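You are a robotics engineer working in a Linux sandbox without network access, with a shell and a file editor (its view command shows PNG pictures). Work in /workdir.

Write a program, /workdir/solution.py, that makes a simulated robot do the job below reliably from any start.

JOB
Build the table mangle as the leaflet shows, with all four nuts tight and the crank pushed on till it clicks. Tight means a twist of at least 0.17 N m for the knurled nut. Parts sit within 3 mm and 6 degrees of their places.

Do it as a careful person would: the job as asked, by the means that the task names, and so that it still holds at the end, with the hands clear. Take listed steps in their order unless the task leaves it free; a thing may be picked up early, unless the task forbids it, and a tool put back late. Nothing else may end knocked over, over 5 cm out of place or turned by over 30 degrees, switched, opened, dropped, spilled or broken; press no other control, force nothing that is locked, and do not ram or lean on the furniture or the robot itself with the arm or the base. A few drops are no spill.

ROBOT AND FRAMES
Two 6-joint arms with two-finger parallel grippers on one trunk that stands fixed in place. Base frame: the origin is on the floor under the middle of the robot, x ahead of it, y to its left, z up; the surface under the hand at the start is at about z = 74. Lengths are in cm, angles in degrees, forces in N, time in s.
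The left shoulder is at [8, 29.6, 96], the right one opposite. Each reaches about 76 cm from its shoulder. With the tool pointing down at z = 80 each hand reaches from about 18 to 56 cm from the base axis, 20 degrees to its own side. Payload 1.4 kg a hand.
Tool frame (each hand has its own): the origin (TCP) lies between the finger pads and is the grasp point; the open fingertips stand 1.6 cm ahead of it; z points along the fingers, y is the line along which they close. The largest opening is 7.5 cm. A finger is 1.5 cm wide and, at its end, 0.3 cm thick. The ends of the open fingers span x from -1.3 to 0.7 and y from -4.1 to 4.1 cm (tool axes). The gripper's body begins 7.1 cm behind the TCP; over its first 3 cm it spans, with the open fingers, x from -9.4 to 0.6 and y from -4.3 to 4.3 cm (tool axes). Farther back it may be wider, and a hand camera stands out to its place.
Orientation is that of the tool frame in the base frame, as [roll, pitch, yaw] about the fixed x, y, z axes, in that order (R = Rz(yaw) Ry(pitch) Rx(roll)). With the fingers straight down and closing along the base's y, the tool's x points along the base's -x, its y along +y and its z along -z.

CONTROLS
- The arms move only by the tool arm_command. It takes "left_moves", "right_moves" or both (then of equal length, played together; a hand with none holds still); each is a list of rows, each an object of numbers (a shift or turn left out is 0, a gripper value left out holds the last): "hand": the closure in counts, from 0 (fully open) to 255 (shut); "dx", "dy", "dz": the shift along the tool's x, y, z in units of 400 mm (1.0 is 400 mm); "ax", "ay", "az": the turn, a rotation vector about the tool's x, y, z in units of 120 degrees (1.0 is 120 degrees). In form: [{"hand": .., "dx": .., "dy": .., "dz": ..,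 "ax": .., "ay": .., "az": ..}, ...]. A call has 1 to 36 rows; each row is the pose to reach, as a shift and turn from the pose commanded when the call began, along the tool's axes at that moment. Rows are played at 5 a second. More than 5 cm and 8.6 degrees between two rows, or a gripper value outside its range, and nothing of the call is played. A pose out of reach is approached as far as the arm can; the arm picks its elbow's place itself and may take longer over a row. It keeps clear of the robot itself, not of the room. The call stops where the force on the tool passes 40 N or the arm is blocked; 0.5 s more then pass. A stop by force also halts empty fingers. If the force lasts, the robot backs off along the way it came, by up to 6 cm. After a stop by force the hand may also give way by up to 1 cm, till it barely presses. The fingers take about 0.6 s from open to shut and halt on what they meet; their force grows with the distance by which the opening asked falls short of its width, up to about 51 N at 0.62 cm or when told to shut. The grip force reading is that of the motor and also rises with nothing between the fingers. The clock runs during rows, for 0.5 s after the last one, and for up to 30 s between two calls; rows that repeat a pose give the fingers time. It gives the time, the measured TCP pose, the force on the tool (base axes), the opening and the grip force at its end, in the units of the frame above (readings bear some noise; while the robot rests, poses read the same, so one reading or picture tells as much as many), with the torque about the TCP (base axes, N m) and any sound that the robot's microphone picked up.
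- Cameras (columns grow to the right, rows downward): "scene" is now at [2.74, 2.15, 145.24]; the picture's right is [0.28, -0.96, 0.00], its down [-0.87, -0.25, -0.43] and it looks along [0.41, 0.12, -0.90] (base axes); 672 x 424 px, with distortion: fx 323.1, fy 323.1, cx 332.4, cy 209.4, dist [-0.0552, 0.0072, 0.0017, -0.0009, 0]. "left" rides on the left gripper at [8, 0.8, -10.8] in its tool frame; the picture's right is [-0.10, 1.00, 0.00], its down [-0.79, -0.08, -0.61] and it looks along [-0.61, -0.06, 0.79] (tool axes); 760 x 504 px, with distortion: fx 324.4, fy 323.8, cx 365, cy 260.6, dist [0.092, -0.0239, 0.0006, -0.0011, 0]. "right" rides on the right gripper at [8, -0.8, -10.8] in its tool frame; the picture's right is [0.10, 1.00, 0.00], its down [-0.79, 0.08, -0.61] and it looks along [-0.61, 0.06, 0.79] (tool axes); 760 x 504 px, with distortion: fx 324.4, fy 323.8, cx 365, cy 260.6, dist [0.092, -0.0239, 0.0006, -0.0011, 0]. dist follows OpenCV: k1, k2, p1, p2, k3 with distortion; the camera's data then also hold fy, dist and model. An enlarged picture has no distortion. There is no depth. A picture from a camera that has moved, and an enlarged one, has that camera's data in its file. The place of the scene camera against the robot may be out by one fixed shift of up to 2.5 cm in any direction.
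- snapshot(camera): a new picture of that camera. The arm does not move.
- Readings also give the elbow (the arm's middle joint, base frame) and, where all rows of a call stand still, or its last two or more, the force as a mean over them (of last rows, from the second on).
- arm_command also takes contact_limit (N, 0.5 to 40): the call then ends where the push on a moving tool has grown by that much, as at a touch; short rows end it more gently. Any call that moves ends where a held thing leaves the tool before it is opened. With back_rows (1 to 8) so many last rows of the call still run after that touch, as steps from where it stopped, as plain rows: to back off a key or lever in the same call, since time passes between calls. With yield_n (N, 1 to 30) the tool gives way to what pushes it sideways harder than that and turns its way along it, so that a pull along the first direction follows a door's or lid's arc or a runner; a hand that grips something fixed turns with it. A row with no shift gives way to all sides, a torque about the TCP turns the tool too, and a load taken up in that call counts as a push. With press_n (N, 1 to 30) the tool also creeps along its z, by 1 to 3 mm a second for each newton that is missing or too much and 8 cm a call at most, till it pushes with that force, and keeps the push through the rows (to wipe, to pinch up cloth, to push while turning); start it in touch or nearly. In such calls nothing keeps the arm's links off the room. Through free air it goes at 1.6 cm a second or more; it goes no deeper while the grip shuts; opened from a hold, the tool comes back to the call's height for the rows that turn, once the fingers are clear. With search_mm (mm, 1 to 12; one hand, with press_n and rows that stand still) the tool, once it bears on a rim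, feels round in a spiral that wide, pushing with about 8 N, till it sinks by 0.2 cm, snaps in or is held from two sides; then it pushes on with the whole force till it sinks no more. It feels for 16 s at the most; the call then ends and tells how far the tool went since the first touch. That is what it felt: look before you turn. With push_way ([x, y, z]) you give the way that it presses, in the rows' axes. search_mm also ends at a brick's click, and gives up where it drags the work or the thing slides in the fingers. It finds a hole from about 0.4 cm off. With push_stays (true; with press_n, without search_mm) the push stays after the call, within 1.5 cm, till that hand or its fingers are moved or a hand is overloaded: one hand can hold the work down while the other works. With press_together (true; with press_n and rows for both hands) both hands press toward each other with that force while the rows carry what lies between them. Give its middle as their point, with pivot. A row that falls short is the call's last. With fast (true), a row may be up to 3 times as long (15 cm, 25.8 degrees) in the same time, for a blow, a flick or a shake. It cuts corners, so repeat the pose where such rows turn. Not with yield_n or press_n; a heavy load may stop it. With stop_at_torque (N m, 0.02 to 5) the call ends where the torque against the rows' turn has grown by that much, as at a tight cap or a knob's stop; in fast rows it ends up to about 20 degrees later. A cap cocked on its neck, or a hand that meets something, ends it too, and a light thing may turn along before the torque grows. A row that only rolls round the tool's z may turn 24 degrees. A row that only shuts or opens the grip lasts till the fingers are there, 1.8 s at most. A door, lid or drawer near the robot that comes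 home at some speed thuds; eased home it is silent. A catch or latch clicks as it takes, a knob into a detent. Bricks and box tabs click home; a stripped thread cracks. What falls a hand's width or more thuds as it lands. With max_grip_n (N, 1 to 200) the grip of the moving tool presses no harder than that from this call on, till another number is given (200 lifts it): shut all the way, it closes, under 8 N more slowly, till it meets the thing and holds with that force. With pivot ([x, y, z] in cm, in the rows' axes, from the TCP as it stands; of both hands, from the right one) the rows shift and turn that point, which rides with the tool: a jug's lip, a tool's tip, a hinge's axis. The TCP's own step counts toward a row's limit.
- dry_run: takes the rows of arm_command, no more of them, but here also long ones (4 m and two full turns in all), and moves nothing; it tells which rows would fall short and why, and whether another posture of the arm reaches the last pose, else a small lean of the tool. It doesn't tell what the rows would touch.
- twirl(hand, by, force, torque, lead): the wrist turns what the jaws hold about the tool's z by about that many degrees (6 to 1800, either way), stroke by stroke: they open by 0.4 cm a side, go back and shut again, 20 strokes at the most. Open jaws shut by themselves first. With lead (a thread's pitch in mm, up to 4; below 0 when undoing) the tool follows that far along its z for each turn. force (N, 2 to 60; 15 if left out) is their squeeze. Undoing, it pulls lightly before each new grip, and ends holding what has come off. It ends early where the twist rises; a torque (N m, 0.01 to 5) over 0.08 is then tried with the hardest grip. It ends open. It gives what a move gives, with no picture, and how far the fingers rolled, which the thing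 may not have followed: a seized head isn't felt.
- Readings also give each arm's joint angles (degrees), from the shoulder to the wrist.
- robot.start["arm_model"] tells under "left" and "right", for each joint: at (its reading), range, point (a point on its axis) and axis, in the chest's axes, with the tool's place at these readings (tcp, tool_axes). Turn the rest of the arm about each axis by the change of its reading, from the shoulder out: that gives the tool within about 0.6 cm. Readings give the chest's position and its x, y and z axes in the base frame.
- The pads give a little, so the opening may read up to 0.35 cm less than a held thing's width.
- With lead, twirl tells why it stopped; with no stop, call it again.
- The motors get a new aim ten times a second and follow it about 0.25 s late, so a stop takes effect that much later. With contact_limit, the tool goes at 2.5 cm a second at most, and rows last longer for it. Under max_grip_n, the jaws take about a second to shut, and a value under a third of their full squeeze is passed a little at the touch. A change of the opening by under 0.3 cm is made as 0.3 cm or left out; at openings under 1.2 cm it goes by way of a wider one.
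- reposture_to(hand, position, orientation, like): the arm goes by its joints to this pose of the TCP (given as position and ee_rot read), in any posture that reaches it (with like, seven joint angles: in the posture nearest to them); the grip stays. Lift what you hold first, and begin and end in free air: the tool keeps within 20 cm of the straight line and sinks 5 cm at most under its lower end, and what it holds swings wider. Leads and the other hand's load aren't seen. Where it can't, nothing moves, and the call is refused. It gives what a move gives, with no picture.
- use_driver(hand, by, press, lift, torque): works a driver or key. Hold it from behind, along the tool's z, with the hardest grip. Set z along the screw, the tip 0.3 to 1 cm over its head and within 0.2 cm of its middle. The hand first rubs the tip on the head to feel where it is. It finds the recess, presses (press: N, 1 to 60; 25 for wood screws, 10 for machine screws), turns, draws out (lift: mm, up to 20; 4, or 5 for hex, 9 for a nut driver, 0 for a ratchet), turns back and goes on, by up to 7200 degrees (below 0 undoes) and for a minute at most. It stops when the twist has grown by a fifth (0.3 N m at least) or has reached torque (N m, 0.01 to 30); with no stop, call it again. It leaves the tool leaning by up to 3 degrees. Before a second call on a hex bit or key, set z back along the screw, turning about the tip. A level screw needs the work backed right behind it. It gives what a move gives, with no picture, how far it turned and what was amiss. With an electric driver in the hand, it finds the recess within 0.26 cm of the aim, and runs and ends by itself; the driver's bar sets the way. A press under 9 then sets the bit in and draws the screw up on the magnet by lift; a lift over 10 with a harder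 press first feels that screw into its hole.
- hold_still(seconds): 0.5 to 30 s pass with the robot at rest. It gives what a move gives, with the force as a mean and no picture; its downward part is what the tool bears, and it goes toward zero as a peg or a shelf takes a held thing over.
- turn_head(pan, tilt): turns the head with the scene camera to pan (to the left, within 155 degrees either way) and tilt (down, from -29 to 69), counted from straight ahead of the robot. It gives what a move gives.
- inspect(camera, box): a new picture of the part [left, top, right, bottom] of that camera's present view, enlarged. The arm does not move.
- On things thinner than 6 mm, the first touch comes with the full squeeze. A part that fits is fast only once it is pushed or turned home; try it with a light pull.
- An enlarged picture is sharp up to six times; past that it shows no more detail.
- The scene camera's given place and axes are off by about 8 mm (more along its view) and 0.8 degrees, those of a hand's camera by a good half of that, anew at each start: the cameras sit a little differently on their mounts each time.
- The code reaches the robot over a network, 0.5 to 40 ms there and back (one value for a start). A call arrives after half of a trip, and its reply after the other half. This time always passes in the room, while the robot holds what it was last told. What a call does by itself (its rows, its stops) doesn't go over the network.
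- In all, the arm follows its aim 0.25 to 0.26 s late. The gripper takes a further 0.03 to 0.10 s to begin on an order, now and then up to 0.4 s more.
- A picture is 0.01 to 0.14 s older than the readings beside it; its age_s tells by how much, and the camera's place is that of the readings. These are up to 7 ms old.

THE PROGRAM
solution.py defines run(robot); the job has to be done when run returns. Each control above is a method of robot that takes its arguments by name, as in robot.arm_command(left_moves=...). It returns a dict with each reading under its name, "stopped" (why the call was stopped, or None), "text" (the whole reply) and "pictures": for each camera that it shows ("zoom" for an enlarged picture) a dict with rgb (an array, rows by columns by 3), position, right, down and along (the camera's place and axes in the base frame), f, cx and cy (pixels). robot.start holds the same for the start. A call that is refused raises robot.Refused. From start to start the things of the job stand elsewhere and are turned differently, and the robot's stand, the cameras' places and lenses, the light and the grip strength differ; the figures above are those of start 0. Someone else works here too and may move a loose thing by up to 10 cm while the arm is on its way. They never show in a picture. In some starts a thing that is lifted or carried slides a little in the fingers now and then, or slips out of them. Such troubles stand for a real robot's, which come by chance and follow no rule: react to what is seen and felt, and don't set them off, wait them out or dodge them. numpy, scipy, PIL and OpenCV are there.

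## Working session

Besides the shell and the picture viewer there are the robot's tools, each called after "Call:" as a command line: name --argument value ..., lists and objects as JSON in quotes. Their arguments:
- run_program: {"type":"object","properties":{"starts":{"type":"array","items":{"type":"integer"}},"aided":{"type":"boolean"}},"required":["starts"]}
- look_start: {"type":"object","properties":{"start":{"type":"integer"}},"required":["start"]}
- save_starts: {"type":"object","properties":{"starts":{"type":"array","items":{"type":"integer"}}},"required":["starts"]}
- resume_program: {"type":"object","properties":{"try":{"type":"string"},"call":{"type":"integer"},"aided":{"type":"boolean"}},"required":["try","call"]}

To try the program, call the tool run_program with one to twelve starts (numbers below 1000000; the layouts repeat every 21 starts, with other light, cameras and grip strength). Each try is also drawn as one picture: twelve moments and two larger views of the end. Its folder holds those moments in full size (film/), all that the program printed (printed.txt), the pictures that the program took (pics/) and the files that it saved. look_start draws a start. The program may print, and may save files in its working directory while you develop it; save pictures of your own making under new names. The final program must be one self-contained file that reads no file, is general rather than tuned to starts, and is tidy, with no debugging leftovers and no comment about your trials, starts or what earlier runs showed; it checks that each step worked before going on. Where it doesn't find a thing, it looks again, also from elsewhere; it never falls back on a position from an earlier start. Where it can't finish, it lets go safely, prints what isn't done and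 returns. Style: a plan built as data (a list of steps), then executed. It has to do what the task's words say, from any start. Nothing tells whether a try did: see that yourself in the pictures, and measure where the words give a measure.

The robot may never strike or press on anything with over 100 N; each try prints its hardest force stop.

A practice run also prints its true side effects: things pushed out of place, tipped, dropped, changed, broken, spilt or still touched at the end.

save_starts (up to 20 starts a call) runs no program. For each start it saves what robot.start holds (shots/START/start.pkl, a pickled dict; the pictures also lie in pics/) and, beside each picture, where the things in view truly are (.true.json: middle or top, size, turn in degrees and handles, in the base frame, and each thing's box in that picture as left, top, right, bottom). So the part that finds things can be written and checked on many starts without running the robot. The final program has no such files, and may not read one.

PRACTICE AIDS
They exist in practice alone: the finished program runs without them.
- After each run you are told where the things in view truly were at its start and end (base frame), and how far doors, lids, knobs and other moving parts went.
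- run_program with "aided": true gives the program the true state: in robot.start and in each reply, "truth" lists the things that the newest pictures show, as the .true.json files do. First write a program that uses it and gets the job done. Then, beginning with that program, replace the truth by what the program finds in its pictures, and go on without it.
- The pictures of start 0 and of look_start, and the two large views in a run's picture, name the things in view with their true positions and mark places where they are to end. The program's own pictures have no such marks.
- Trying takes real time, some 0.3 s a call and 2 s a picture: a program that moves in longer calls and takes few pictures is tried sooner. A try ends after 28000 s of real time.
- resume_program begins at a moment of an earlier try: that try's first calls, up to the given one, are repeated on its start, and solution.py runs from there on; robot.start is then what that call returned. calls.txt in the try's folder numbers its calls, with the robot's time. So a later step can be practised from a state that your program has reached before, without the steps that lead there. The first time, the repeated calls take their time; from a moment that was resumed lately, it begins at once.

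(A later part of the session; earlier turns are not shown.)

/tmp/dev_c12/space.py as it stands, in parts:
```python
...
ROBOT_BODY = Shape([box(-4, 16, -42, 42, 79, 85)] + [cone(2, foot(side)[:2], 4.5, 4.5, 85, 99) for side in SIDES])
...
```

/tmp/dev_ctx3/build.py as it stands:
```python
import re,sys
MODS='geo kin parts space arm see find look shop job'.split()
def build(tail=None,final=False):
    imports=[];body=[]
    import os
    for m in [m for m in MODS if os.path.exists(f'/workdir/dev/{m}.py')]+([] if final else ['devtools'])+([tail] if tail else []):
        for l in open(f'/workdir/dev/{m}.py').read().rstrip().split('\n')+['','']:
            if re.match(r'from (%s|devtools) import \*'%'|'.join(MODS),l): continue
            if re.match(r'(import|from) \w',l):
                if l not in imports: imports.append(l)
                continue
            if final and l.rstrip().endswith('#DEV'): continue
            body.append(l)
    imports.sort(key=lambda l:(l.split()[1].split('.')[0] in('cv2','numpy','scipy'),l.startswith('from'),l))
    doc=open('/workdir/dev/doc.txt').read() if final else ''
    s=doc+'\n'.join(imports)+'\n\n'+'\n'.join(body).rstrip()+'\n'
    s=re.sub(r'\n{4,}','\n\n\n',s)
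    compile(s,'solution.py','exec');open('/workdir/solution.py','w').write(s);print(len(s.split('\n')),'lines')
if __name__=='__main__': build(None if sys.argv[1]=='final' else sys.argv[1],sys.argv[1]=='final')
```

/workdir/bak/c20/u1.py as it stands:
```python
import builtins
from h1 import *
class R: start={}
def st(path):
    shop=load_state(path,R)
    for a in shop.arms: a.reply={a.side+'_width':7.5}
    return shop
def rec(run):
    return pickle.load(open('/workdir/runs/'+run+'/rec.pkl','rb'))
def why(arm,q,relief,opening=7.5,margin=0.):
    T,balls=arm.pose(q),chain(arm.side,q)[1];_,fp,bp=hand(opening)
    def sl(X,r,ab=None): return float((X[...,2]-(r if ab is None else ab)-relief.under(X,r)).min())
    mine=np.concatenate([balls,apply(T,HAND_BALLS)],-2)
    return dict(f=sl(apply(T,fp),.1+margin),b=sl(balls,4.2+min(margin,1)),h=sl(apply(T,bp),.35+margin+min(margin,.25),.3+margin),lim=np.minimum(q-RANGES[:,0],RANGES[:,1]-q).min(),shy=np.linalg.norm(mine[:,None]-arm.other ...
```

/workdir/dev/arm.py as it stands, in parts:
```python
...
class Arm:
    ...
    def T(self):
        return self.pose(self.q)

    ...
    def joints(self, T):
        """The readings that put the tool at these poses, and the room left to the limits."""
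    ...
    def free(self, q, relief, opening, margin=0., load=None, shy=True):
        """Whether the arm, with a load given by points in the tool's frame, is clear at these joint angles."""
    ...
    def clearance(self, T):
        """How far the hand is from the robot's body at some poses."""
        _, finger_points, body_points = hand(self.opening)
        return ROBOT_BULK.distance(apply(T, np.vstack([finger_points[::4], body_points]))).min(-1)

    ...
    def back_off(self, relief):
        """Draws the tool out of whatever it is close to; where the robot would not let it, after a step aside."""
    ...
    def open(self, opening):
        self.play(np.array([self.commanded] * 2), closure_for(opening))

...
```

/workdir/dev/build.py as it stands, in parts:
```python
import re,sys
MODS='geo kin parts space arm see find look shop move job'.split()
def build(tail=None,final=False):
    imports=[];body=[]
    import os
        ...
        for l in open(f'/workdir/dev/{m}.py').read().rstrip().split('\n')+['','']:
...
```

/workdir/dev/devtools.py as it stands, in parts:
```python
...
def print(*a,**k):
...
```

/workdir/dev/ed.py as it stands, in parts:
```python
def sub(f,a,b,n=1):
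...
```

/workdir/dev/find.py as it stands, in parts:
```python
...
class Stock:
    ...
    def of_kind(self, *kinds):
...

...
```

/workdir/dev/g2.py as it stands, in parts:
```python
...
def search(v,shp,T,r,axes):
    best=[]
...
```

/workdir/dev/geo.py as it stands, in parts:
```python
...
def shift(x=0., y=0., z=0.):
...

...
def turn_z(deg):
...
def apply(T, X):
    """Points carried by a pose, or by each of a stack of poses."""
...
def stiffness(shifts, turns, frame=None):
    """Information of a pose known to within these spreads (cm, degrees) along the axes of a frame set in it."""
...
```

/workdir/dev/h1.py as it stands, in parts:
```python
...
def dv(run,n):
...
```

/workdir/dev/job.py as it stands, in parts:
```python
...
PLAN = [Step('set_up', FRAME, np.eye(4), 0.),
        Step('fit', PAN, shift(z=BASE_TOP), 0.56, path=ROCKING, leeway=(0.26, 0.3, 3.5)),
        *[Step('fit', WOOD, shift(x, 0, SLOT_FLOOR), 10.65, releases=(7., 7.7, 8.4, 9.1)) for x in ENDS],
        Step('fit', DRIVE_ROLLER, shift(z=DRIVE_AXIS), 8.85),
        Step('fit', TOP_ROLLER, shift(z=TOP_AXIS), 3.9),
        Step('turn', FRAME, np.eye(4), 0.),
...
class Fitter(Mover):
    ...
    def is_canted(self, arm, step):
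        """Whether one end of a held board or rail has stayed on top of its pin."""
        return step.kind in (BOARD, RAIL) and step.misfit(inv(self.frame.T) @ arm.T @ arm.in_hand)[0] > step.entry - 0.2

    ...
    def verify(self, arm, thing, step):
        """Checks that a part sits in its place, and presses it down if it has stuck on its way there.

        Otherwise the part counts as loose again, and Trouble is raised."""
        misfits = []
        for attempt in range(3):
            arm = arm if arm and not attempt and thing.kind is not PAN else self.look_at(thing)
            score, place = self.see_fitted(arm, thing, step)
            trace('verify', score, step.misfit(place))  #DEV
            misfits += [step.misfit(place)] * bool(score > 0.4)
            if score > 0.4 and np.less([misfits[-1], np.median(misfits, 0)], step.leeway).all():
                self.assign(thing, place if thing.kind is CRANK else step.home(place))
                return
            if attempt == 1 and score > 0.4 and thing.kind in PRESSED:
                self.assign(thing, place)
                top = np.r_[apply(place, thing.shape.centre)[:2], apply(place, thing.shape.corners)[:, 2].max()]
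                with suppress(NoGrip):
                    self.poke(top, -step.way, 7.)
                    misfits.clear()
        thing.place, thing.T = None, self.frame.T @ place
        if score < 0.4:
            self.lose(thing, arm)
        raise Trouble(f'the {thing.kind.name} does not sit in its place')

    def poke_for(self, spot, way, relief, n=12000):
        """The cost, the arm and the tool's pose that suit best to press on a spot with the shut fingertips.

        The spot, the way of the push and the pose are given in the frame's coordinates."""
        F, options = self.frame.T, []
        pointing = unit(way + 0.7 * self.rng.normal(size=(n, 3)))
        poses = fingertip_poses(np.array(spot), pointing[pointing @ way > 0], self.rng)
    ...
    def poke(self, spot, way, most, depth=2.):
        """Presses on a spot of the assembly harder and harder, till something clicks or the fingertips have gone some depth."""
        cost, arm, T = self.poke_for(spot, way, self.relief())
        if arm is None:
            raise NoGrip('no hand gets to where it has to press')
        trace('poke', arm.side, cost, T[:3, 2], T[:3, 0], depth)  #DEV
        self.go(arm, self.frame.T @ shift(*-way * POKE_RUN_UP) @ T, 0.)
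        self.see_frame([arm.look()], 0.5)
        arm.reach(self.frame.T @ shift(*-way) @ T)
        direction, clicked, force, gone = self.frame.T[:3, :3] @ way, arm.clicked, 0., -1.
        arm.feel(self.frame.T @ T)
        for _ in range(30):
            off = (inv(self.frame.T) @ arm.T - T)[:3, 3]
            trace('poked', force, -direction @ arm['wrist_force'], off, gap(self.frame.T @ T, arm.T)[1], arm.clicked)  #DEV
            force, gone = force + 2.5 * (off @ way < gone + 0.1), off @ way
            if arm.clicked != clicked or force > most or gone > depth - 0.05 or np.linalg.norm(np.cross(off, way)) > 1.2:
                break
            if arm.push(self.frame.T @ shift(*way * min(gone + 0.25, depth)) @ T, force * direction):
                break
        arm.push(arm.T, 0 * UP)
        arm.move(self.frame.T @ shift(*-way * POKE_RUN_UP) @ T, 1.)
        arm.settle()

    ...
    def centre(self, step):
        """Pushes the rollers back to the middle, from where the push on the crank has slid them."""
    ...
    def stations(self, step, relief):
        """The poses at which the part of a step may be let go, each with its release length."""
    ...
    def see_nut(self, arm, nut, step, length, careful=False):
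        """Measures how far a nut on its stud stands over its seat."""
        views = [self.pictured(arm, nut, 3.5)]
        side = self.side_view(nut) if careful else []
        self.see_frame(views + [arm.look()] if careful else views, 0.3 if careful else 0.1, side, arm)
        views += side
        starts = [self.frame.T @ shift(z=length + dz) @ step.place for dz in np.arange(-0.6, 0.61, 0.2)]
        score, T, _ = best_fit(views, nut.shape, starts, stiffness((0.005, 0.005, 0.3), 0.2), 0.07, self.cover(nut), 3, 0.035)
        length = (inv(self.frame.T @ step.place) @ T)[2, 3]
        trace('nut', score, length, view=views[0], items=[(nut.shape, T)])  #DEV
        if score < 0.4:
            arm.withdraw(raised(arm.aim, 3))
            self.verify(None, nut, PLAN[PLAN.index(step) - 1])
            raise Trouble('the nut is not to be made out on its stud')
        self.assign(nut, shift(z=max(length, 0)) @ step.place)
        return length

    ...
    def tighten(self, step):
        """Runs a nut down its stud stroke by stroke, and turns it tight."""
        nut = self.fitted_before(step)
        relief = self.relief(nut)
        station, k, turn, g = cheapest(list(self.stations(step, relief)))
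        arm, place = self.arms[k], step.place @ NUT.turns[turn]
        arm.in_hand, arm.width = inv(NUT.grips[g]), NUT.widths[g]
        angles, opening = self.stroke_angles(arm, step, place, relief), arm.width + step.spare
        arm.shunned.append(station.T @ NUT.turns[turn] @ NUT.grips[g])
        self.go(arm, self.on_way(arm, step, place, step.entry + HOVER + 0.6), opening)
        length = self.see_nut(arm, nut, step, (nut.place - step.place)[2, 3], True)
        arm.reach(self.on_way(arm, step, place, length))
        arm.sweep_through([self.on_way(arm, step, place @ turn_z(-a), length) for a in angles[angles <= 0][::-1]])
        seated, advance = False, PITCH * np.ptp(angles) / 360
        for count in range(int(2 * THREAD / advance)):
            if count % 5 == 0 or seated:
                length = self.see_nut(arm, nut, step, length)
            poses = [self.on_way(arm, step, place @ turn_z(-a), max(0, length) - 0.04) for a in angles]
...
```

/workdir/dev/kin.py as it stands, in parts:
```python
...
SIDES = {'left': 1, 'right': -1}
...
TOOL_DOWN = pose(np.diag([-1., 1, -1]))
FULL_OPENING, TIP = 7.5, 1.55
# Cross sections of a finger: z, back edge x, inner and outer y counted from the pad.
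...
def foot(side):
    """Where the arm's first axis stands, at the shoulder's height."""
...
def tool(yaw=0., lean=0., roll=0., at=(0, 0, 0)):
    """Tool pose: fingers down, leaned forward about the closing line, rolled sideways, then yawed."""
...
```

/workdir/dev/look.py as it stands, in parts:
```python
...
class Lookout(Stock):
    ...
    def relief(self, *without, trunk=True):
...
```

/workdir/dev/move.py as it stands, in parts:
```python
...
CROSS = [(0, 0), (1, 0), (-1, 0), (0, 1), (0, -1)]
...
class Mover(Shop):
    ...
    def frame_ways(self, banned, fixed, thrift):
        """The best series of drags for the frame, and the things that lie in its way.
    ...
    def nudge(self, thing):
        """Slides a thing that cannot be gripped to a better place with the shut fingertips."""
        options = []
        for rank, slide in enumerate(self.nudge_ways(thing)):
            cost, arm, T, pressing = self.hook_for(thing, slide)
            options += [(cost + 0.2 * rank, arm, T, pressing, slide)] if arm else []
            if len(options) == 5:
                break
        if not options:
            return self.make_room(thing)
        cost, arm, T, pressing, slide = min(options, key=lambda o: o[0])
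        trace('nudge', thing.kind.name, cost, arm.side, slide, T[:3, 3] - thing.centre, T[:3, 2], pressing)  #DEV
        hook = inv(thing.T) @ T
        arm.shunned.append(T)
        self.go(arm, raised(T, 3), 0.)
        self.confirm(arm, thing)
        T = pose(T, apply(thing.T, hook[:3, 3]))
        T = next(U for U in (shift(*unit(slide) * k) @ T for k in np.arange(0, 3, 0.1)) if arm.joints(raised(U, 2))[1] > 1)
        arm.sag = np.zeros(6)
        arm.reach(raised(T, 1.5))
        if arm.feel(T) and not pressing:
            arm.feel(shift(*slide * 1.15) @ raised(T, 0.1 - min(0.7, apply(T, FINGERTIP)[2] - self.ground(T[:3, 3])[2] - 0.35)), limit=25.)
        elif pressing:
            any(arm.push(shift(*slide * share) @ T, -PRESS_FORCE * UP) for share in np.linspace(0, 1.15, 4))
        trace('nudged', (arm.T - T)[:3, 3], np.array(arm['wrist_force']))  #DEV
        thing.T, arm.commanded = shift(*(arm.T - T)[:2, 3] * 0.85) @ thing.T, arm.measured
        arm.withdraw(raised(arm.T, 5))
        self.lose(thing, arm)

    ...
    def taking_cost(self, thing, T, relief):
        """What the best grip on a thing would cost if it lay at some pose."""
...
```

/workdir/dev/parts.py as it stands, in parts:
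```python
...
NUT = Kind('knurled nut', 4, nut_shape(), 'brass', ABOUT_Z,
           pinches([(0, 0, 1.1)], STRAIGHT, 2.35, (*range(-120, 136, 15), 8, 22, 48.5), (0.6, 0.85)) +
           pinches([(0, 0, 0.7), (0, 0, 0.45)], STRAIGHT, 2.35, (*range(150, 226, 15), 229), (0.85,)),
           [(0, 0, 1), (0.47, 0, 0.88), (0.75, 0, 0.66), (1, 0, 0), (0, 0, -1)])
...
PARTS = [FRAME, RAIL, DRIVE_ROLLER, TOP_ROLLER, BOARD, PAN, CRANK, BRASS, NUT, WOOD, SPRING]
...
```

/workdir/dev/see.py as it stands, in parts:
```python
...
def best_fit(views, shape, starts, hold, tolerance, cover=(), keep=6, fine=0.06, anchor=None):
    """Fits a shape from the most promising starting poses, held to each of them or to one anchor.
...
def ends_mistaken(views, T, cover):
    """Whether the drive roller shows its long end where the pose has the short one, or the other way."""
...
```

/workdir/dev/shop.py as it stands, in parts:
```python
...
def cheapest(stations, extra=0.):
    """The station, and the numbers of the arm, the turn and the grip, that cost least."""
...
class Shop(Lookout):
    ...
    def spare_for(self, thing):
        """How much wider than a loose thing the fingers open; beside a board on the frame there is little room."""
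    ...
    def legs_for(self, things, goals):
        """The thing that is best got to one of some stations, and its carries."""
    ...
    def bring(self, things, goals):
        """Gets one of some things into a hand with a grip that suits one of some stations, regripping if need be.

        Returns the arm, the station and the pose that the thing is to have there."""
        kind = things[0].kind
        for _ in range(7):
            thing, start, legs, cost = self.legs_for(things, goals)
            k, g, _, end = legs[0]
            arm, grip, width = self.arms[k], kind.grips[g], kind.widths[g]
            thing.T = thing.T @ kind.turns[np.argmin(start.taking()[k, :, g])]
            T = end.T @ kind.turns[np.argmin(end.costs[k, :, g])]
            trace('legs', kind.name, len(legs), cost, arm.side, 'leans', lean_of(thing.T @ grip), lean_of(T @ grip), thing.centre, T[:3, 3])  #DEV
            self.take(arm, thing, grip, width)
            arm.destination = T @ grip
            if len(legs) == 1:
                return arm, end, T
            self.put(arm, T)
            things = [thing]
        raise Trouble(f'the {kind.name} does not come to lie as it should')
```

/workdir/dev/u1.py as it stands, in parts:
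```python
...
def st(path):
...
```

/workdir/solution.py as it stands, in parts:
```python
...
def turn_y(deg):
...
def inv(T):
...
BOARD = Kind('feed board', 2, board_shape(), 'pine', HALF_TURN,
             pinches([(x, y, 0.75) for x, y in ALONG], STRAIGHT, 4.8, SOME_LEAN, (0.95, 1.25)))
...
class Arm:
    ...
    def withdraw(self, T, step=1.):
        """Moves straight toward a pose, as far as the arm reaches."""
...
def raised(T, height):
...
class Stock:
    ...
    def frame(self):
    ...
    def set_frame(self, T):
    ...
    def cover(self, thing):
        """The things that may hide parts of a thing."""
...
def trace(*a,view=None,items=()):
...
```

```bash
cd /workdir/dev; export PYTHONPATH=.:$PYTHONPATH; export OMP_NUM_THREADS=1 OPENBLAS_NUM_THREADS=1
sed -i 's/^FULL_OPENING, TIP = 7.5, 1.55/FULL_OPENING = 7.5/' kin.py
cat > x1.py <<'EOF'
from u1 import *
import re,see
see.trace=lambda *a,**k: print('   ',*[round(float(x),1) if not isinstance(x,str) else x for x in a],end=' ')
for f in sorted(glob.glob('/workdir/runs/05[345]*/log.txt')):
    run=f.split('/')[3];L=open(f).read().split('\n')
    for l in [l for l in L if 'refine drive' in l][:1]:
        try:
            v=dv(run,int(re.search(r'#(\d+)',l).group(1)));T=v.items[0][1]
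            print(run,l.split()[5:6],end='');a=ends_mistaken([v],T,[]);b=ends_mistaken([v],T@turn_z(180),[]);print(a,b)
        except Exception as e: print(run,repr(e))
    k=None;o=[]
    for l in L:
        if 'STEP' in l: k=l.split('STEP')[1].strip()
        if ' in? ' in l and k and ('board' in k or 'rail' in k):
            x=[float(a) for a in re.findall(r'-?\d+\.\d+',l.split('in?')[1])];o.append('%s:%.2f/%.2f'%(k.split()[0],x[2],x[2]+abs(x[4])*.241+abs(x[3])*(.07 if 'rail' in k else .042)))
    print('      in',*o[:7])
EOF
cat > x2.py <<'EOF'
from u1 import *
import time,space
for run in ('055_start70','055_start77','055_start122'):
    shop=st(run+'/state_fail.pkl')
    class Rb:
        def dry_run(s,**k): return dict(text='every row is in reach')
    for arm in shop.arms:
        arm.robot=Rb();arm.move=lambda way,step,arm=arm:print('   move',[np.round((w-arm.T)[:3,3],1) for w in way],arm.clearance(np.array(way)).round(1))
        t=time.time();print(run,arm.side,arm.T[:3,3].round(1),arm.clearance(arm.T).round(2));arm.back_off(shop.relief());
for run in ('055_start70','055_start77','055_start20','054_start57','055_start90'):
    shop=st(run+'/state_map.pkl');o=[]
    for arm in shop.arms:
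        for sw in (115,60,45):
            sw*=SIDES[arm.side];T=tool(sw,8,0,foot(arm.side)+apply(turn_z(sw),(21,0,5)));o.append(int(arm.free(arm.joints(T)[0],shop.relief(),7.5,2.,shy=False)))
    for t in shop.of_kind(*PARTS[1:]):
        if t.centre[0]>27: continue
        c=[]
        for B in (ROBOT_BULK,ROBOT_BODY):
            space.ROBOT_BULK=B;c.append(round(float(shop.taking_cost(t,t.T,shop.relief(t))),1))
        space.ROBOT_BULK=ROBOT_BULK
        if c[0]!=c[1]:o.append((t.kind.name,t.centre.round(),c))
    print(run,o)
d,th=shop.frame_ways([],[],0.3);m,f=d[-1].places[-1];out=m-foot('left')[:2]@(1,1j);print(len(d),abs(out),np.angle(f/out,deg=True))
EOF
(timeout 100 python3 x1.py > x1.txt 2>&1 & timeout 100 python3 x2.py > x2.txt 2>&1; wait); cat x1.txt x2.txt; grep -m6 " nut 0\.[0-3]" ../runs/055_start86/log.txt
```

```text
053_start102 ValueError('min() iterable argument is empty')
      in 11:0.04/0.18 20:0.60/0.62 21:0.70/0.76
053_start64 ValueError('min() iterable argument is empty')
      in 11:0.06/0.19 20:0.61/0.64 21:0.53/0.75
053_start66 ValueError('min() iterable argument is empty')
      in 11:0.13/0.25 20:0.59/0.64 21:0.60/0.70
053_start67 ValueError('min() iterable argument is empty')
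      in 11:0.24/0.46 20:0.83/0.86 21:0.53/0.54
053_start72 ValueError('min() iterable argument is empty')
      in 11:0.20/0.44 20:0.68/0.70 21:0.72/0.74
      in
053_start84 ValueError('min() iterable argument is empty')
      in 11:0.26/0.45 20:0.53/0.60 21:0.53/0.53
      in
054_start105 ['[-0.20']054_start105 IndexError('too many indices for array: array is 1-dimensional, but 2 were indexed')
      in 11:-0.01/0.13 20:0.57/0.59 21:0.69/0.70
054_start55 ['[-0.03']054_start55 IndexError('too many indices for array: array is 1-dimensional, but 2 were indexed')
      in 11:-0.04/0.11 20:0.65/0.72 21:1.08/1.56 21:0.51/0.54
054_start57 ['[0.14']054_start57 IndexError('too many indices for array: array is 1-dimensional, but 2 were indexed')
      in 11:-0.01/0.02 20:0.64/0.66 21:0.66/0.71
054_start65 ['[0.23']054_start65 IndexError('too many indices for array: array is 1-dimensional, but 2 were indexed')
      in 20:0.78/0.85 21:0.64/0.72
054_start79 ['[-0.00']054_start79 IndexError('too many indices for array: array is 1-dimensional, but 2 were indexed')
      in 11:0.38/0.51 20:0.63/0.76 21:0.63/0.68
054_start93 ['[-0.04']054_start93 IndexError('too many indices for array: array is 1-dimensional, but 2 were indexed')
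      in 11:0.06/0.08 20:-0.10/-0.02 21:0.57/0.58
055_start100 ['[0.05']055_start100 IndexError('too many indices for array: array is 1-dimensional, but 2 were indexed')
      in 11:0.11/0.23 20:0.69/1.41 20:1.20/1.29 20:1.19/1.25 20:1.17/1.22 20:1.17/1.22 20:1.20/1.29
055_start122 ['[-0.11']055_start122 IndexError('too many indices for array: array is 1-dimensional, but 2 were indexed')
      in 11:0.07/0.39 20:0.49/0.52 21:0.73/0.77
055_start20 ['[0.10']055_start20 IndexError('too many indices for array: array is 1-dimensional, but 2 were indexed')
      in 11:0.03/0.24 20:0.01/0.04 21:0.68/0.71
055_start70 ['[-0.06']055_start70 IndexError('too many indices for array: array is 1-dimensional, but 2 were indexed')
      in 11:0.11/0.20
      in
055_start86 ['[0.04']055_start86 IndexError('too many indices for array: array is 1-dimensional, but 2 were indexed')
      in 11:0.09/0.28
055_start90 ['[-0.04']055_start90 IndexError('too many indices for array: array is 1-dimensional, but 2 were indexed')
      in
055_start70 left [17.3 -3.2 80. ] 0.5
   move [array([ 0.,  0., 12.])] [4.6]
055_start70 right [ 20.8 -44.8 101. ] 8.36
055_start77 left [27.8 22.5 86.6] 1.67
   move [array([ 0.,  0., 10.])] [1.7]
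055_start77 right [ 20.9 -44.9 101.3] 8.63
055_start122 left [17.3 42.1 86.9] 1.02
   move [array([-1.4, -1.5,  3.4])] [2.4]
055_start122 right [ -2.8 -48.9 101. ] 8.34
055_start70 [1, 1, 1, 1, 1, 1, ('brass bearing', array([ 21., -24.,  77.]), [0.4, 0.0])]
055_start77 [1, 1, 1, 1, 1, 1, ('spring', array([ 21., -17.,  75.]), [1.7, 1.5])]
055_start20 [1, 1, 1, 1, 1, 1]
054_start57 [1, 1, 1, 1, 1, 1]
055_start90 [1, 1, 1, 1, 1, 1, ('wooden bearing', array([ 19., -22.,  76.]), [4.3, 3.4])]
3 37.27688260798296 84.1454373684731
c1150 nut 0.32 0.49 #329
c1162 nut 0.28 0.51 #335
c1174 nut 0.29 0.53 #341
c1186 nut 0.30 0.51 #347
c1202 nut 0.26 0.57 #355
c1218 nut 0.25 0.70 #363
```

```bash
cd /workdir/dev; export PYTHONPATH=.:$PYTHONPATH; sed -i 's/> step.entry - 0.2$/> step.entry - 0.35/' job.py; grep -n "entry - 0.35" job.py; grep -n "^def in_sight" -A22 geo.py; grep -n "^class Trace" -A62 geo.py; python3 - <<'EOF' 2>&1 | tail -12
from u1 import *
import re
run='055_start122';l=[l for l in open('/workdir/runs/%s/log.txt'%run) if 'refine drive' in l][0];print(l)
v=dv(run,int(re.search(r'#(\d+)',l).group(1)));print(v.items)
EOF
```

```text
171:        return step.kind in (BOARD, RAIL) and step.misfit(inv(self.frame.T) @ arm.T @ arm.in_hand)[0] > step.entry - 0.35
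347:def in_sight(view, shape, T, cover=(), most=500):
348-    """The edge samples of a shape that show in a view, and which of them lie on a silhouette."""
349-    M = inv(view.T) @ T
350-    index, contour = shape.outline(inv(M)[:3, 3])
351-    Y = apply(M, shape.points[index])
352-    uv = view.pixels(Y)
353-    step = view.pixels(Y + 0.05 * shape.tangents[index] @ M[:3, :3].T) - uv
354-    k = np.nonzero((Y[:, 2] > 2) & view.inside(uv) & (np.linalg.norm(step, axis=1) * Y[:, 2] > 0.01 * view.f))[0]
355-    k = k[::1 + len(k) // (4 * most)]
356-    for other, U, grow in list(cover) + [c for c in view.cover if c[0] is not shape]:
357-        k = k[~other.blocks(apply(inv(U) @ T, shape.points[index[k]]), apply(inv(U), view.T[:3, 3]), grow)]
358-    if len(k) > most:
359-        k = k[np.linspace(0, len(k) - 1, most).astype(int)]
360-    return index[k], contour[k]
361-
362-
363-class Trace:
364-    """The edges of a shape that are in sight in one view, each with the image edges found across it."""
365-
366-    def __init__(self, view, shape, T, reach, shown=None):
367-        M = inv(view.T) @ T
368-        index, self.contour = shown or in_sight(view, shape, T)
369-        self.view, self.reach, self.doubt, self.points, self.n = view, reach, shape.doubt, shape.points[index], len(index)
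363:class Trace:
364-    """The edges of a shape that are in sight in one view, each with the image edges found across it."""
365-
366-    def __init__(self, view, shape, T, reach, shown=None):
367-        M = inv(view.T) @ T
368-        index, self.contour = shown or in_sight(view, shape, T)
369-        self.view, self.reach, self.doubt, self.points, self.n = view, reach, shape.doubt, shape.points[index], len(index)
370-        Y = apply(M, self.points)
371-        self.uv = view.pixels(Y)
372-        if not self.n:
373-            return
374-        along = unit(view.pixels(Y + 0.05 * shape.tangents[index] @ M[:3, :3].T) - self.uv)
375-        self.normal = along[:, ::-1] * (1, -1)
376-        self.scale = view.f / np.median(Y[:, 2])
377-        pitch = max(1., reach * self.scale / 24)
378-        half = max(3, int(reach * self.scale / pitch) + 2)
379-        offsets = np.arange(-half, half + 1) * pitch
380-        grid = self.uv[:, None] + offsets[None, :, None] * self.normal[:, None]
381-        image = view.tones(0.9 if pitch < 1.6 else 1.8 if pitch < 3.2 else 3.5)
382-        profile = sum(sample(image, grid + s * 2.2 * pitch * along[:, None]) for s in (-1, 0, 1)) / 3
383-        slope = np.linalg.norm(profile[:, 2:] - profile[:, :-2], axis=2)
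384-        lit = slope * np.exp(shape.bloom * profile[:, 1:-1, 0])
385-        a, b, c = lit[:, :-2], lit[:, 1:-1], lit[:, 2:]
386-        peak = np.where((b > a) & (b >= c), slope[:, 1:-1], 0)
387-        best = np.argsort(-peak, axis=1)[:, :5]
388-        fraction = 0.5 * (a - c) / np.minimum(a - 2 * b + c, -1e-6)
389-        self.found = offsets[2:-2][best] + pitch * np.take_along_axis(fraction, best, 1).clip(-0.5, 0.5)
390-        strength = np.take_along_axis(peak, best, 1)
391-        self.strength = strength ** 2 / (strength ** 2 + 0.12 ** 2)
392-
393-    def offsets(self, M):
394-        """How far each sample lies across its edge when the shape is at M in the camera's frame."""
395-        Y = apply(M, self.points)
396-        return ((self.view.pixels(Y) - self.uv) * self.normal).sum(1), Y
397-
398-    def match(self, offsets, sigma):
399-        """Soft assignment: residual (pixels) and weight of each sample."""
400-        residual = self.found - offsets[:, None]
401-        w = self.strength * np.exp(-0.5 * (residual / sigma) ** 2)
402-        total = w.sum(1)
403-        return (w * residual).sum(1) / (total + 1e-9), total / (total + 0.12)
404-
405-    def jacobian(self, M, Y):
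406-        """Change of the offsets with a small motion of the shape in its own frame."""
407-        g = np.c_[self.normal, -(self.normal * Y[:, :2]).sum(1) / Y[:, 2]] * (self.view.f / Y[:, 2:]) @ M[:3, :3]
408-        return np.c_[g, np.cross(self.points, g)]
409-
410-    def equations(self, T, width):
411-        """Normal equations for a small motion of the shape in its own frame, from the edges within a share of the reach."""
412-        M, sigma = inv(self.view.T) @ T, max(1., width * self.reach * self.scale)
413-        offsets, Y = self.offsets(M)
414-        residual, weight = self.match(offsets, sigma)
415-        weight, J = weight * min(1., 40 / self.n) / (sigma ** 2 + (self.doubt * self.scale) ** 2), self.jacobian(M, Y)
416-        return J.T @ (J * weight[:, None]), J.T @ (weight * residual)
417-
418-    def support(self, T, tolerance):
419-        """For each sample, how well an image edge bears it out (0 to 1)."""
420-        residual = self.found - self.offsets(inv(self.view.T) @ T)[0][:, None]
421-        return (self.strength * np.exp(-0.5 * (residual / max(1., tolerance * self.scale)) ** 2)).max(1)
422-
423-
424-WIDTHS = (0.6, 0.45, 0.35, 0.25, 0.2)
425-
c324 refine drive roller 0.84 [-0.11 0.11 0.03] 0.36 #108

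[array([[-0.73,  0.69,  0.  , 17.07],
       [-0.69, -0.73,  0.  , 63.64],
       [ 0.  ,  0.  ,  1.  , 77.4 ],
       [ 0.  ,  0.  ,  0.  ,  1.  ]])]
```

```bash
cd /workdir/dev; export PYTHONPATH=.:$PYTHONPATH; export OMP_NUM_THREADS=1 OPENBLAS_NUM_THREADS=1
sed -i 's/T=v.items\[0\]\[1\]/T=v.items[0]/; s/05\[345\]/05[45]/; /^    k=None/,$d' x1.py
cat > x2.py <<'EOF'
from u1 import *
shop=st('055_start86/state_fail.pkl')
for n in (329,341,363):
    v=dv('055_start86',n);T=v.items[0]
    starts=[shift(0.25*a,0.25*b,dz)@T for a,b in CROSS for dz in (-0.3,0,0.3)]
    s,U,_=best_fit([v],NUT.shape,starts,stiffness(0.3,0.2),0.1,[],3,0.035)
    print(n,round(s,2),(U-T)[:3,3].round(2))
EOF
(timeout 100 python3 x1.py > x1.txt 2>&1 & timeout 100 python3 x2.py > x2.txt 2>&1; wait); cat x1.txt x2.txt; sed -n 36,50p see.py; cd ..; W=120 ./L 055_start86 1135 1165 ' (sided|room|rest|side|rock|stroke|lower|ERR|small|drag|missing|wiggle) '
```

```text
054_start105 ['[-0.20']    long end 12.4 -3.6     long end -3.6 12.4 False True
054_start55 ['[-0.03']    long end 17.8 -1.8     long end -1.8 17.8 False True
054_start57 ['[0.14']    long end 18.0 -0.0     long end -0.0 18.0 False True
054_start65 ['[0.23']    long end 17.7 -0.6     long end -0.6 17.7 False True
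054_start79 ['[-0.00']    long end 15.8 -4.7     long end -4.7 15.8 False True
054_start93 ['[-0.04']    long end 16.0 -0.7     long end -0.7 16.0 False True
055_start100 ['[0.05']    long end 15.0 -5.3     long end -5.3 15.0 False True
055_start122 ['[-0.11']    long end -1.7 15.5     long end 15.5 -1.7 True False
055_start20 ['[0.10']    long end 11.8 -2.8     long end -2.8 11.8 False True
055_start70 ['[-0.06']    long end 11.5 -5.1     long end -5.1 11.5 False True
055_start86 ['[0.04']    long end 19.6 -1.1     long end -1.1 19.6 False True
055_start90 ['[-0.04']    long end 16.4 -1.1     long end -1.1 16.4 False True
329 0.78 [ 0.18 -0.01  0.03]
341 0.8 [ 0.11 -0.04  0.05]
363 0.79 [ 0.24 -0.07 -0.09]


def best_fit(views, shape, starts, hold, tolerance, cover=(), keep=6, fine=0.06, anchor=None):
    """Fits a shape from the most promising starting poses, held to each of them or to one anchor.

    Returns the score, the pose and its information."""
    if len(starts) > keep:
        starts = sorted(starts, key=lambda T: -edge_score(views, shape, T, tolerance, cover, 120))[:keep]
    reaches, priors = np.geomspace(3 * tolerance, 2.5 * fine, 4), [(T if anchor is None else anchor, hold) for T in starts]
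    fits = [fit_pose(views, shape, T, reaches, prior, cover, 300)[0] for T, prior in zip(starts, priors)]
    k = int(np.argmax([edge_score(views, shape, T, fine, cover) for T in fits])) if len(fits) > 1 else 0
    T, information = fit_pose(views, shape, fits[k], (2.5 * fine, 1.7 * fine), priors[k], cover, 900)
    return edge_score(views, shape, T, fine, cover), T, information


c1138 stud -.15 [1.50 .10 8.40]
c1144 frame .54 [.02 .01 -.07 -.02 -.10 .11] merits [220.54 219.90 220.53 220.86 220.69] #324
c1144 fitted nut .69 [.09 -.03 -.08 -.24 1.30 0] #326
c1144 verify .69 (-.05 .11 1.32)
c1145 STATE 12 t=1956 real=2356 cpu=423 MB=650
c1145 STEP 13 tighten nut
c1150 frame .55 [.02 -.29 .05 -.01 .29 .32] merits [230.68 230.80 230.35 182.50 230.70] #327
c1150 nut .32 .49 #329
c1156 frame .62 [.01 .28 .06 .10 -.05 -.38] merits [268.84 269.48 268.83 268.75 183.36] #330
c1156 fitted nut .70 [.11 .07 -.22 -1.10 1.17 0] #332
c1156 verify .70 (-.19 .16 1.60)
c1156 TROUBLE the nut is not to be made out on its stud
c1162 frame .55 [-.03 -.27 -.07 -.09 .05 .39] merits [228.39 229.81 227.93 181.38 228.24] #333
c1162 nut .28 .51 #335
```

```bash
cd /workdir/dev; export PYTHONPATH=.:$PYTHONPATH; cat > e_22.py <<'EOF'
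from ed import *
sub('job.py',"        arm.shunned.append(station.T @ NUT.turns[turn] @ NUT.grips[g])\n","")
sub('job.py',"        station, k, turn, g = cheapest(list(self.stations(step, relief)))","        _, k, turn, g = cheapest(list(self.stations(step, relief)))")
sub('job.py',"""        length = (inv(self.frame.T @ step.place) @ T)[2, 3]
""","""        if score < 0.4:
            # The nut may show the place of its stud better than the rest of the frame does.
            starts = [shift(0.25 * a, 0.25 * b) @ U for U in starts[1::2] for a, b in CROSS]
            loose, U, _ = best_fit(views[:1], nut.shape, starts, stiffness(0.3, 0.2), 0.1, self.cover(nut), 3, 0.035)
            offset = (U - self.frame.T @ step.place)[:2, 3]
            if loose > 0.55 and np.linalg.norm(offset) < 0.45:
                score, T = loose, U
                self.set_frame(shift(*offset) @ self.frame.T)
        length = (inv(self.frame.T @ step.place) @ T)[2, 3]
""")
sub('job.py',"""        if score < 0.4:
            arm.withdraw(raised(arm.aim, 3))
""","""        if score < 0.4:
            arm.shunned.append(arm.aim)
            arm.withdraw(raised(arm.aim, 3))
""")
sub('shop.py',"thing, start, legs, cost = self.legs_for(things, goals)","thing, start, legs, _ = self.legs_for(things, goals)")
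sub('shop.py',"len(legs), cost, arm.side","len(legs), arm.side")
sub('job.py',"        cost, arm, T = self.poke_for(spot, way, self.relief())","        _, arm, T = self.poke_for(spot, way, self.relief())")
sub('job.py',"trace('poke', arm.side, cost, ","trace('poke', arm.side, ")
sub('move.py',"        cost, arm, T, pressing, slide = min(","        _, arm, T, pressing, slide = min(")
sub('move.py',"trace('nudge', thing.kind.name, cost, ","trace('nudge', thing.kind.name, ")
EOF
python3 e_22.py; python3 build.py final; python3 names.py; grep -n -i "trace(\|DEV\|start [0-9]\|truth" ../solution.py | grep -v "Trace(" | head; head -30 ../solution.py; mkdir -p ../bak/c21; cp *.py doc.txt ../bak/c21/; cp ../solution.py ../bak/c21/final_a.py
python3 - <<'EOF'
from u1 import *
shop=st('055_start100/state_19.pkl');step=PLAN[20];arm=shop.left
for z,p in ((0.6,0),(0.7,3)):
    arm.in_hand=inv(arm.T)@shop.frame.T@shift(z=z)@step.place@turn_y(p)@turn_z(180);print(shop.is_canted(arm,step))
t=shop.of_kind(BOARD)[0];print(shop.spare_for(t),shop.taking_cost(t,t.T,shop.relief(t)))
EOF
grep -h "STATE 25" ../runs/05[345]*/log.txt
```

```text
3480 lines
UNDEFINED a top
UNDEFINED x top
UNDEFINED T top
UNDEFINED s top
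UNDEFINED grip top
UNDEFINED width top
UNDEFINED cost top
UNDEFINED lean top
UNDEFINED g top
UNDEFINED flip top
UNDEFINED z top
UNDEFINED y top
UNDEFINED side top
UNDEFINED sign top
UNDEFINED loop top
UNDEFINED b top
UNDEFINED hold top
UNDEFINED pitch top
UNDEFINED roll top
UNDEFINED force top
UNDEFINED step top
unused local turn between
unused local way between
unused local reach fit_pose
unused local zs bearing_solids
unused local x0 bearing_solids
unused local x1 bearing_solids
unused local y bearing_solids
unused local k genexpr
unused local q push
unused local ways way_out
unused local reach find_mount
unused local reaches best_fit
unused local strength ridges
unused local angle ridges
unused local labels table
unused local y seat_misread
unused local out relief
unused local ray survey
unused local eye sight
unused local relief put_down
unused local of_frame see_frame
unused local stray hook_for
unused local relief clear_away
unused local home seats
unused local shape seats
unused local q approach
unused local relief approach
unused local load approach
unused local corners see_fitted
unused local length stroke_angles
once: ['__name__'] ['__getitem__']
1215:            self.retrace([outset] + commands)
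1220:    def retrace(self, commands):
"""Builds the table mangle of the leaflet with two arms.

The things on the table are found by fitting models of them to the pictures of the scene camera and the hands' cameras.
The same pictures give the errors of the arms. Then the steps of PLAN are done one after another: each part is gripped,
lined up with the frame in the pictures, put in and looked at again. A step that goes wrong is begun anew.

Lengths are in centimetres and angles in degrees unless noted. Poses are 4 x 4 matrices, in the base frame unless noted.
"""
import copy
import math
from contextlib import suppress
from functools import lru_cache, reduce
import cv2
import numpy as np
from scipy.linalg import block_diag
from scipy.optimize import least_squares
from scipy.spatial.transform import Rotation


# ---------------------------------------------------------------- poses

def unit(v):
    v = np.asarray(v, float)
    return v / np.maximum(np.linalg.norm(v, axis=-1, keepdims=True), 1e-12)


def rot(v):
    return cv2.Rodrigues(np.array(v, float))[0]


False
True
1.6 0.2025344358709858
c1883 STATE 25 t=3144 real=4740 cpu=485 MB=544
c1807 STATE 25 t=3229 real=4782 cpu=465 MB=614
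c1620 STATE 25 t=2970 real=4373 cpu=494 MB=596
c1473 STATE 25 t=2642 real=3966 cpu=411 MB=504
c1557 STATE 25 t=3006 real=4392 cpu=519 MB=586
c2063 STATE 25 t=3620 real=4916 cpu=621 MB=697
c2103 STATE 25 t=3438 real=4807 cpu=502 MB=539
c1980 STATE 25 t=3486 real=4527 cpu=528 MB=620
c1445 STATE 25 t=2678 real=3629 cpu=436 MB=575
c2736 STATE 25 t=4489 real=4910 cpu=897 MB=764
c2083 STATE 25 t=3854 real=4852 cpu=594 MB=578
c1620 STATE 25 t=2897 real=3869 cpu=389 MB=819
```

Call:
run_program --starts '[91,98,111]'

```text
start 91: the program ran to its end; ended at 3766 s after 2179 calls; force stops 1, the hardest at 47 N; side effects: none; picture: runs/057_start91/film.png
truly, at the start (base frame, cm): mangle frame middle [46.8, 14.6, 84.7], turned 167.0 degrees; drip pan middle [32.2, 58.0, 75.0], turned 18.0 degrees; drive roller middle [47.1, 35.9, 77.4], turned 92.0 degrees; top roller middle [45.4, 44.5, 77.4], turned -88.0 degrees; wooden bearing middle [54.7, -5.0, 75.1], turned -40.0 degrees; brass bearing middle [41.8, -10.4, 76.1], turned -25.0 degrees; coil spring middle [38.3, -29.7, 75.3], turned -132.0 degrees; feed board middle [34.5, -17.0, 74.6], turned -90.0 degrees; wooden bearing middle [43.0, -22.3, 75.1], turned -94.0 degrees; brass bearing middle [21.4, -23.9, 77.0], turned -59.0 degrees; coil spring middle [22.8, -36.2, 75.3], turned -87.0 degrees; feed board middle [48.5, -17.0, 74.6], turned -90.0 degrees; top rail middle [23.1, 26.4, 75.9], turned 87.0 degrees; knurled nut middle [18.7, 2.3, 74.8], turned 40.0 degrees; knurled nut middle [34.7, -44.5, 74.8], turned -56.0 degrees; knurled nut middle [16.9, -3.2, 74.8], turned -108.0 degrees
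truly, at the end (base frame, cm): mangle frame middle [36.2, 14.1, 84.7], turned -102.0 degrees; drip pan middle [36.1, 14.0, 76.4], turned 78.0 degrees; drive roller middle [35.9, 12.7, 82.2], turned -12.0 degrees; top roller middle [36.1, 14.0, 87.1], turned 168.0 degrees; wooden bearing middle [38.7, 26.4, 80.7], turned -102.0 degrees; brass bearing middle [38.7, 26.4, 89.6], turned 78.0 degrees; feed board middle [34.5, -16.9, 74.6], turned -90.0 degrees; brass bearing middle [33.6, 1.9, 89.6], turned 78.0 degrees; feed board middle [48.5, -17.0, 74.6], turned -90.0 degrees; top rail middle [36.1, 14.0, 95.2], turned -102.0 degrees; knurled nut middle [36.5, 1.3, 94.9], turned -34.0 degrees; knurled nut middle [30.8, 2.4, 94.9], turned -152.0 degrees; crank middle [51.8, 56.1, 75.3], turned -76.0 degrees; roller cradle middle [45.5, 40.2, 74.8], turned -88.0 degrees; wide peg board middle [24.0, -16.7, 74.9], turned -93.0 degrees
Trouble in fit: no grip is to be had on the knurled nut.
Trouble in fit: no grip is to be had on the knurled nut.
Trouble in fit: no grip is to be had on the knurled nut.
Trouble in fit: the knurled nut is out of reach.
Trouble in fit: no grip is to be had on the knurled nut.
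Trouble in fit: the knurled nut lies otherwise than it seemed.
Trouble in fit: the knurled nut is out of reach.
Trouble in fit: no grip is to be had on the knurled nut.
Trouble in fit: the knurled nut is out of reach.
Trouble in fit: no knurled nut is to be seen.
Trouble in fit: the knurled nut does not sit in its place.
Trouble in fit: no knurled nut is to be seen.
Trouble in fit: the knurled nut does not sit in its place.
Trouble in fit: the knurled nut is out of reach.
Trouble in fit: no knurled nut is to be seen.
Trouble in fit: the knurled nut does not sit in its place.
Trouble in fit: no knurled nut is to be seen.
Trouble in fit: the knurled nut does not sit in its place.
Trouble in fit: no knurled nut is to be seen.
Trouble in fit: the knurled nut does not sit in its place.
Trouble in fit: the knurled nut is out of reach.
Trouble in fit: the knurled nut is out of reach.
Trouble in fit: the knurled nut is out of reach.
Trouble in fit: the knurled nut is out of reach.
Gave up: the knurled nut is out of reach. Not done: fit (knurled nut), tighten (knurled nut), fit (knurled nut), tighten (knurled nut), fit (feed board), fit (feed board), fit (crank), click (crank), centre (drive roller), hang (crank).

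start 98: the program ran to its end; ended at 2495 s after 1384 calls; force stops 0; side effects: none; picture: runs/057_start98/film.png
truly, at the start (base frame, cm): mangle frame middle [60.5, 16.4, 84.7], turned 179.0 degrees; drip pan middle [34.0, 67.3, 75.0], turned -114.0 degrees; drive roller middle [52.5, 35.0, 77.4], turned 88.0 degrees; top roller middle [51.4, 43.8, 77.4], turned -92.0 degrees; wooden bearing middle [47.4, -26.7, 75.1], turned -35.0 degrees; brass bearing middle [32.8, -15.7, 77.0], turned 133.0 degrees; coil spring middle [20.8, -17.1, 75.3], turned 16.0 degrees; feed board middle [39.5, -12.0, 74.6], turned -90.0 degrees; wooden bearing middle [37.1, 16.6, 75.1], turned 144.0 degrees; brass bearing middle [38.9, 8.0, 76.1], turned -54.0 degrees; coil spring middle [48.6, -9.3, 75.3], turned -19.0 degrees; feed board middle [56.9, -11.5, 74.6], turned -103.0 degrees; top rail middle [27.3, 22.1, 75.9], turned -88.0 degrees; knurled nut middle [40.5, -29.7, 74.8], turned -38.0 degrees; knurled nut middle [44.8, -0.9, 74.8], turned -69.0 degrees; knurled nut middle [44.3, -21.6, 74.8], turned 86.0 degrees
truly, at the end (base frame, cm): mangle frame middle [35.4, 22.0, 84.7], turned 121.0 degrees; drip pan middle [35.4, 21.9, 76.4], turned 121.0 degrees; drive roller middle [36.2, 20.8, 82.2], turned -150.0 degrees; top roller middle [35.5, 22.0, 87.1], turned 31.0 degrees; wooden bearing middle [29.1, 32.7, 80.7], turned 121.0 degrees; brass bearing middle [29.1, 32.7, 89.6], turned 121.0 degrees; coil spring middle [29.2, 32.7, 91.8], turned 16.0 degrees; feed board middle [41.4, 25.6, 83.0], turned -60.0 degrees; wooden bearing middle [41.8, 11.2, 80.7], turned 121.0 degrees; brass bearing middle [41.8, 11.2, 89.6], turned -59.0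 degrees; coil spring middle [41.8, 11.1, 91.8], turned 11.0 degrees; feed board middle [29.4, 18.5, 83.0], turned -60.0 degrees; top rail middle [35.5, 22.1, 95.2], turned 121.0 degrees; knurled nut middle [39.3, 9.7, 94.9], turned 45.0 degrees; knurled nut middle [44.3, 12.7, 94.9], turned -92.0 degrees; knurled nut middle [26.6, 31.3, 94.9], turned 47.0 degrees
The mangle is built.

start 111: the program ran to its end; ended at 2794 s after 1533 calls; force stops 3, the hardest at 46 N; side effects: none; picture: runs/057_start111/film.png
truly, at the start (base frame, cm): mangle frame middle [57.8, 28.7, 84.7], turned -169.0 degrees; drip pan middle [27.7, 72.2, 75.0], turned -30.0 degrees; drive roller middle [38.5, 47.2, 77.4], turned 88.0 degrees; top roller middle [37.5, 55.9, 77.4], turned -92.0 degrees; wooden bearing middle [19.1, -21.5, 75.5], turned 93.0 degrees; brass bearing middle [44.5, 10.5, 76.1], turned 172.0 degrees; coil spring middle [36.6, 8.8, 75.3], turned -64.0 degrees; feed board middle [38.9, -19.2, 74.6], turned 93.0 degrees; wooden bearing middle [32.2, -19.7, 75.1], turned -88.0 degrees; brass bearing middle [29.2, -9.4, 76.5], turned 159.0 degrees; coil spring middle [36.6, -0.4, 75.3], turned -70.0 degrees; feed board middle [47.1, -9.1, 74.6], turned -93.0 degrees; top rail middle [19.4, 24.6, 75.9], turned 91.0 degrees; knurled nut middle [21.9, -16.1, 75.7], turned 135.0 degrees; knurled nut middle [35.6, 4.7, 74.8], turned 94.0 degrees; knurled nut middle [55.0, -0.6, 74.8], turned 20.0 degrees
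truly, at the end (base frame, cm): mangle frame middle [43.2, 25.7, 84.7], turned -88.0 degrees; drip pan middle [43.3, 25.7, 76.4], turned -89.0 degrees; drive roller middle [43.3, 24.5, 82.2], turned 2.0 degrees; top roller middle [43.2, 25.7, 87.1], turned 2.0 degrees; brass bearing middle [43.6, 13.2, 89.6], turned -88.0 degrees; coil spring middle [43.8, 13.1, 91.8], turned 103.0 degrees; feed board middle [50.2, 26.0, 83.0], turned 91.0 degrees; wooden bearing middle [43.6, 13.2, 80.7], turned -88.0 degrees; brass bearing middle [42.9, 38.2, 89.6], turned -88.0 degrees; coil spring middle [43.1, 38.1, 91.8], turned -80.0 degrees; feed board middle [36.2, 25.6, 83.0], turned -88.0 degrees; top rail middle [43.2, 25.6, 95.2], turned -88.0 degrees; knurled nut middle [40.7, 13.1, 94.9], turned -161.0 degrees; knurled nut middle [46.5, 13.3, 94.9], turned 85.0 degrees; knurled nut middle [45.8, 38.3, 94.9], turned -2.0 degrees; knurled nut middle [40.0, 38.1, 94.9], turned 13.0 degrees
Trouble in set_up: the left arm was stopped: stopped in row 4 (left hand): the held thing left the tool; the commanded pose is now the measured one.
Trouble in fit: the spring lies otherwise than it seemed.
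Trouble in fit: the spring lies otherwise than it seemed.
Trouble in fit: no grip is to be had on the top rail.
Trouble in fit: the left arm was stopped: it would meet the robot itself.
The mangle is built.
```

```bash
cd /workdir; ls runs/057_start91; grep -n -i "meet\|dry_run" runs/057_start91/calls.txt | head -40 | cut -c1-200; sed -n 1500,1503p runs/057_start91/calls.txt | cut -c1-250; W=170 ./L 055_start70 1400 1700 ' (sided|room|rest|side|rock|stroke|lower|ERR|small|drag|frame|missing|wiggle|held|align|nut|twists) ' | head -60
```

```text
calls.txt
film
film.png
pics
printed.txt
solution.py
1181:1181 2067.2 s dry_run
1265:1265 2241.4 s dry_run
1383:1383 2461.5 s dry_run
1561:1561 2780.6 s dry_run
1500 2671.9 s arm_command
1501 2674.8 s arm_command
1502 2675.8 s hold_still
1503 2675.8 s snapshot
```

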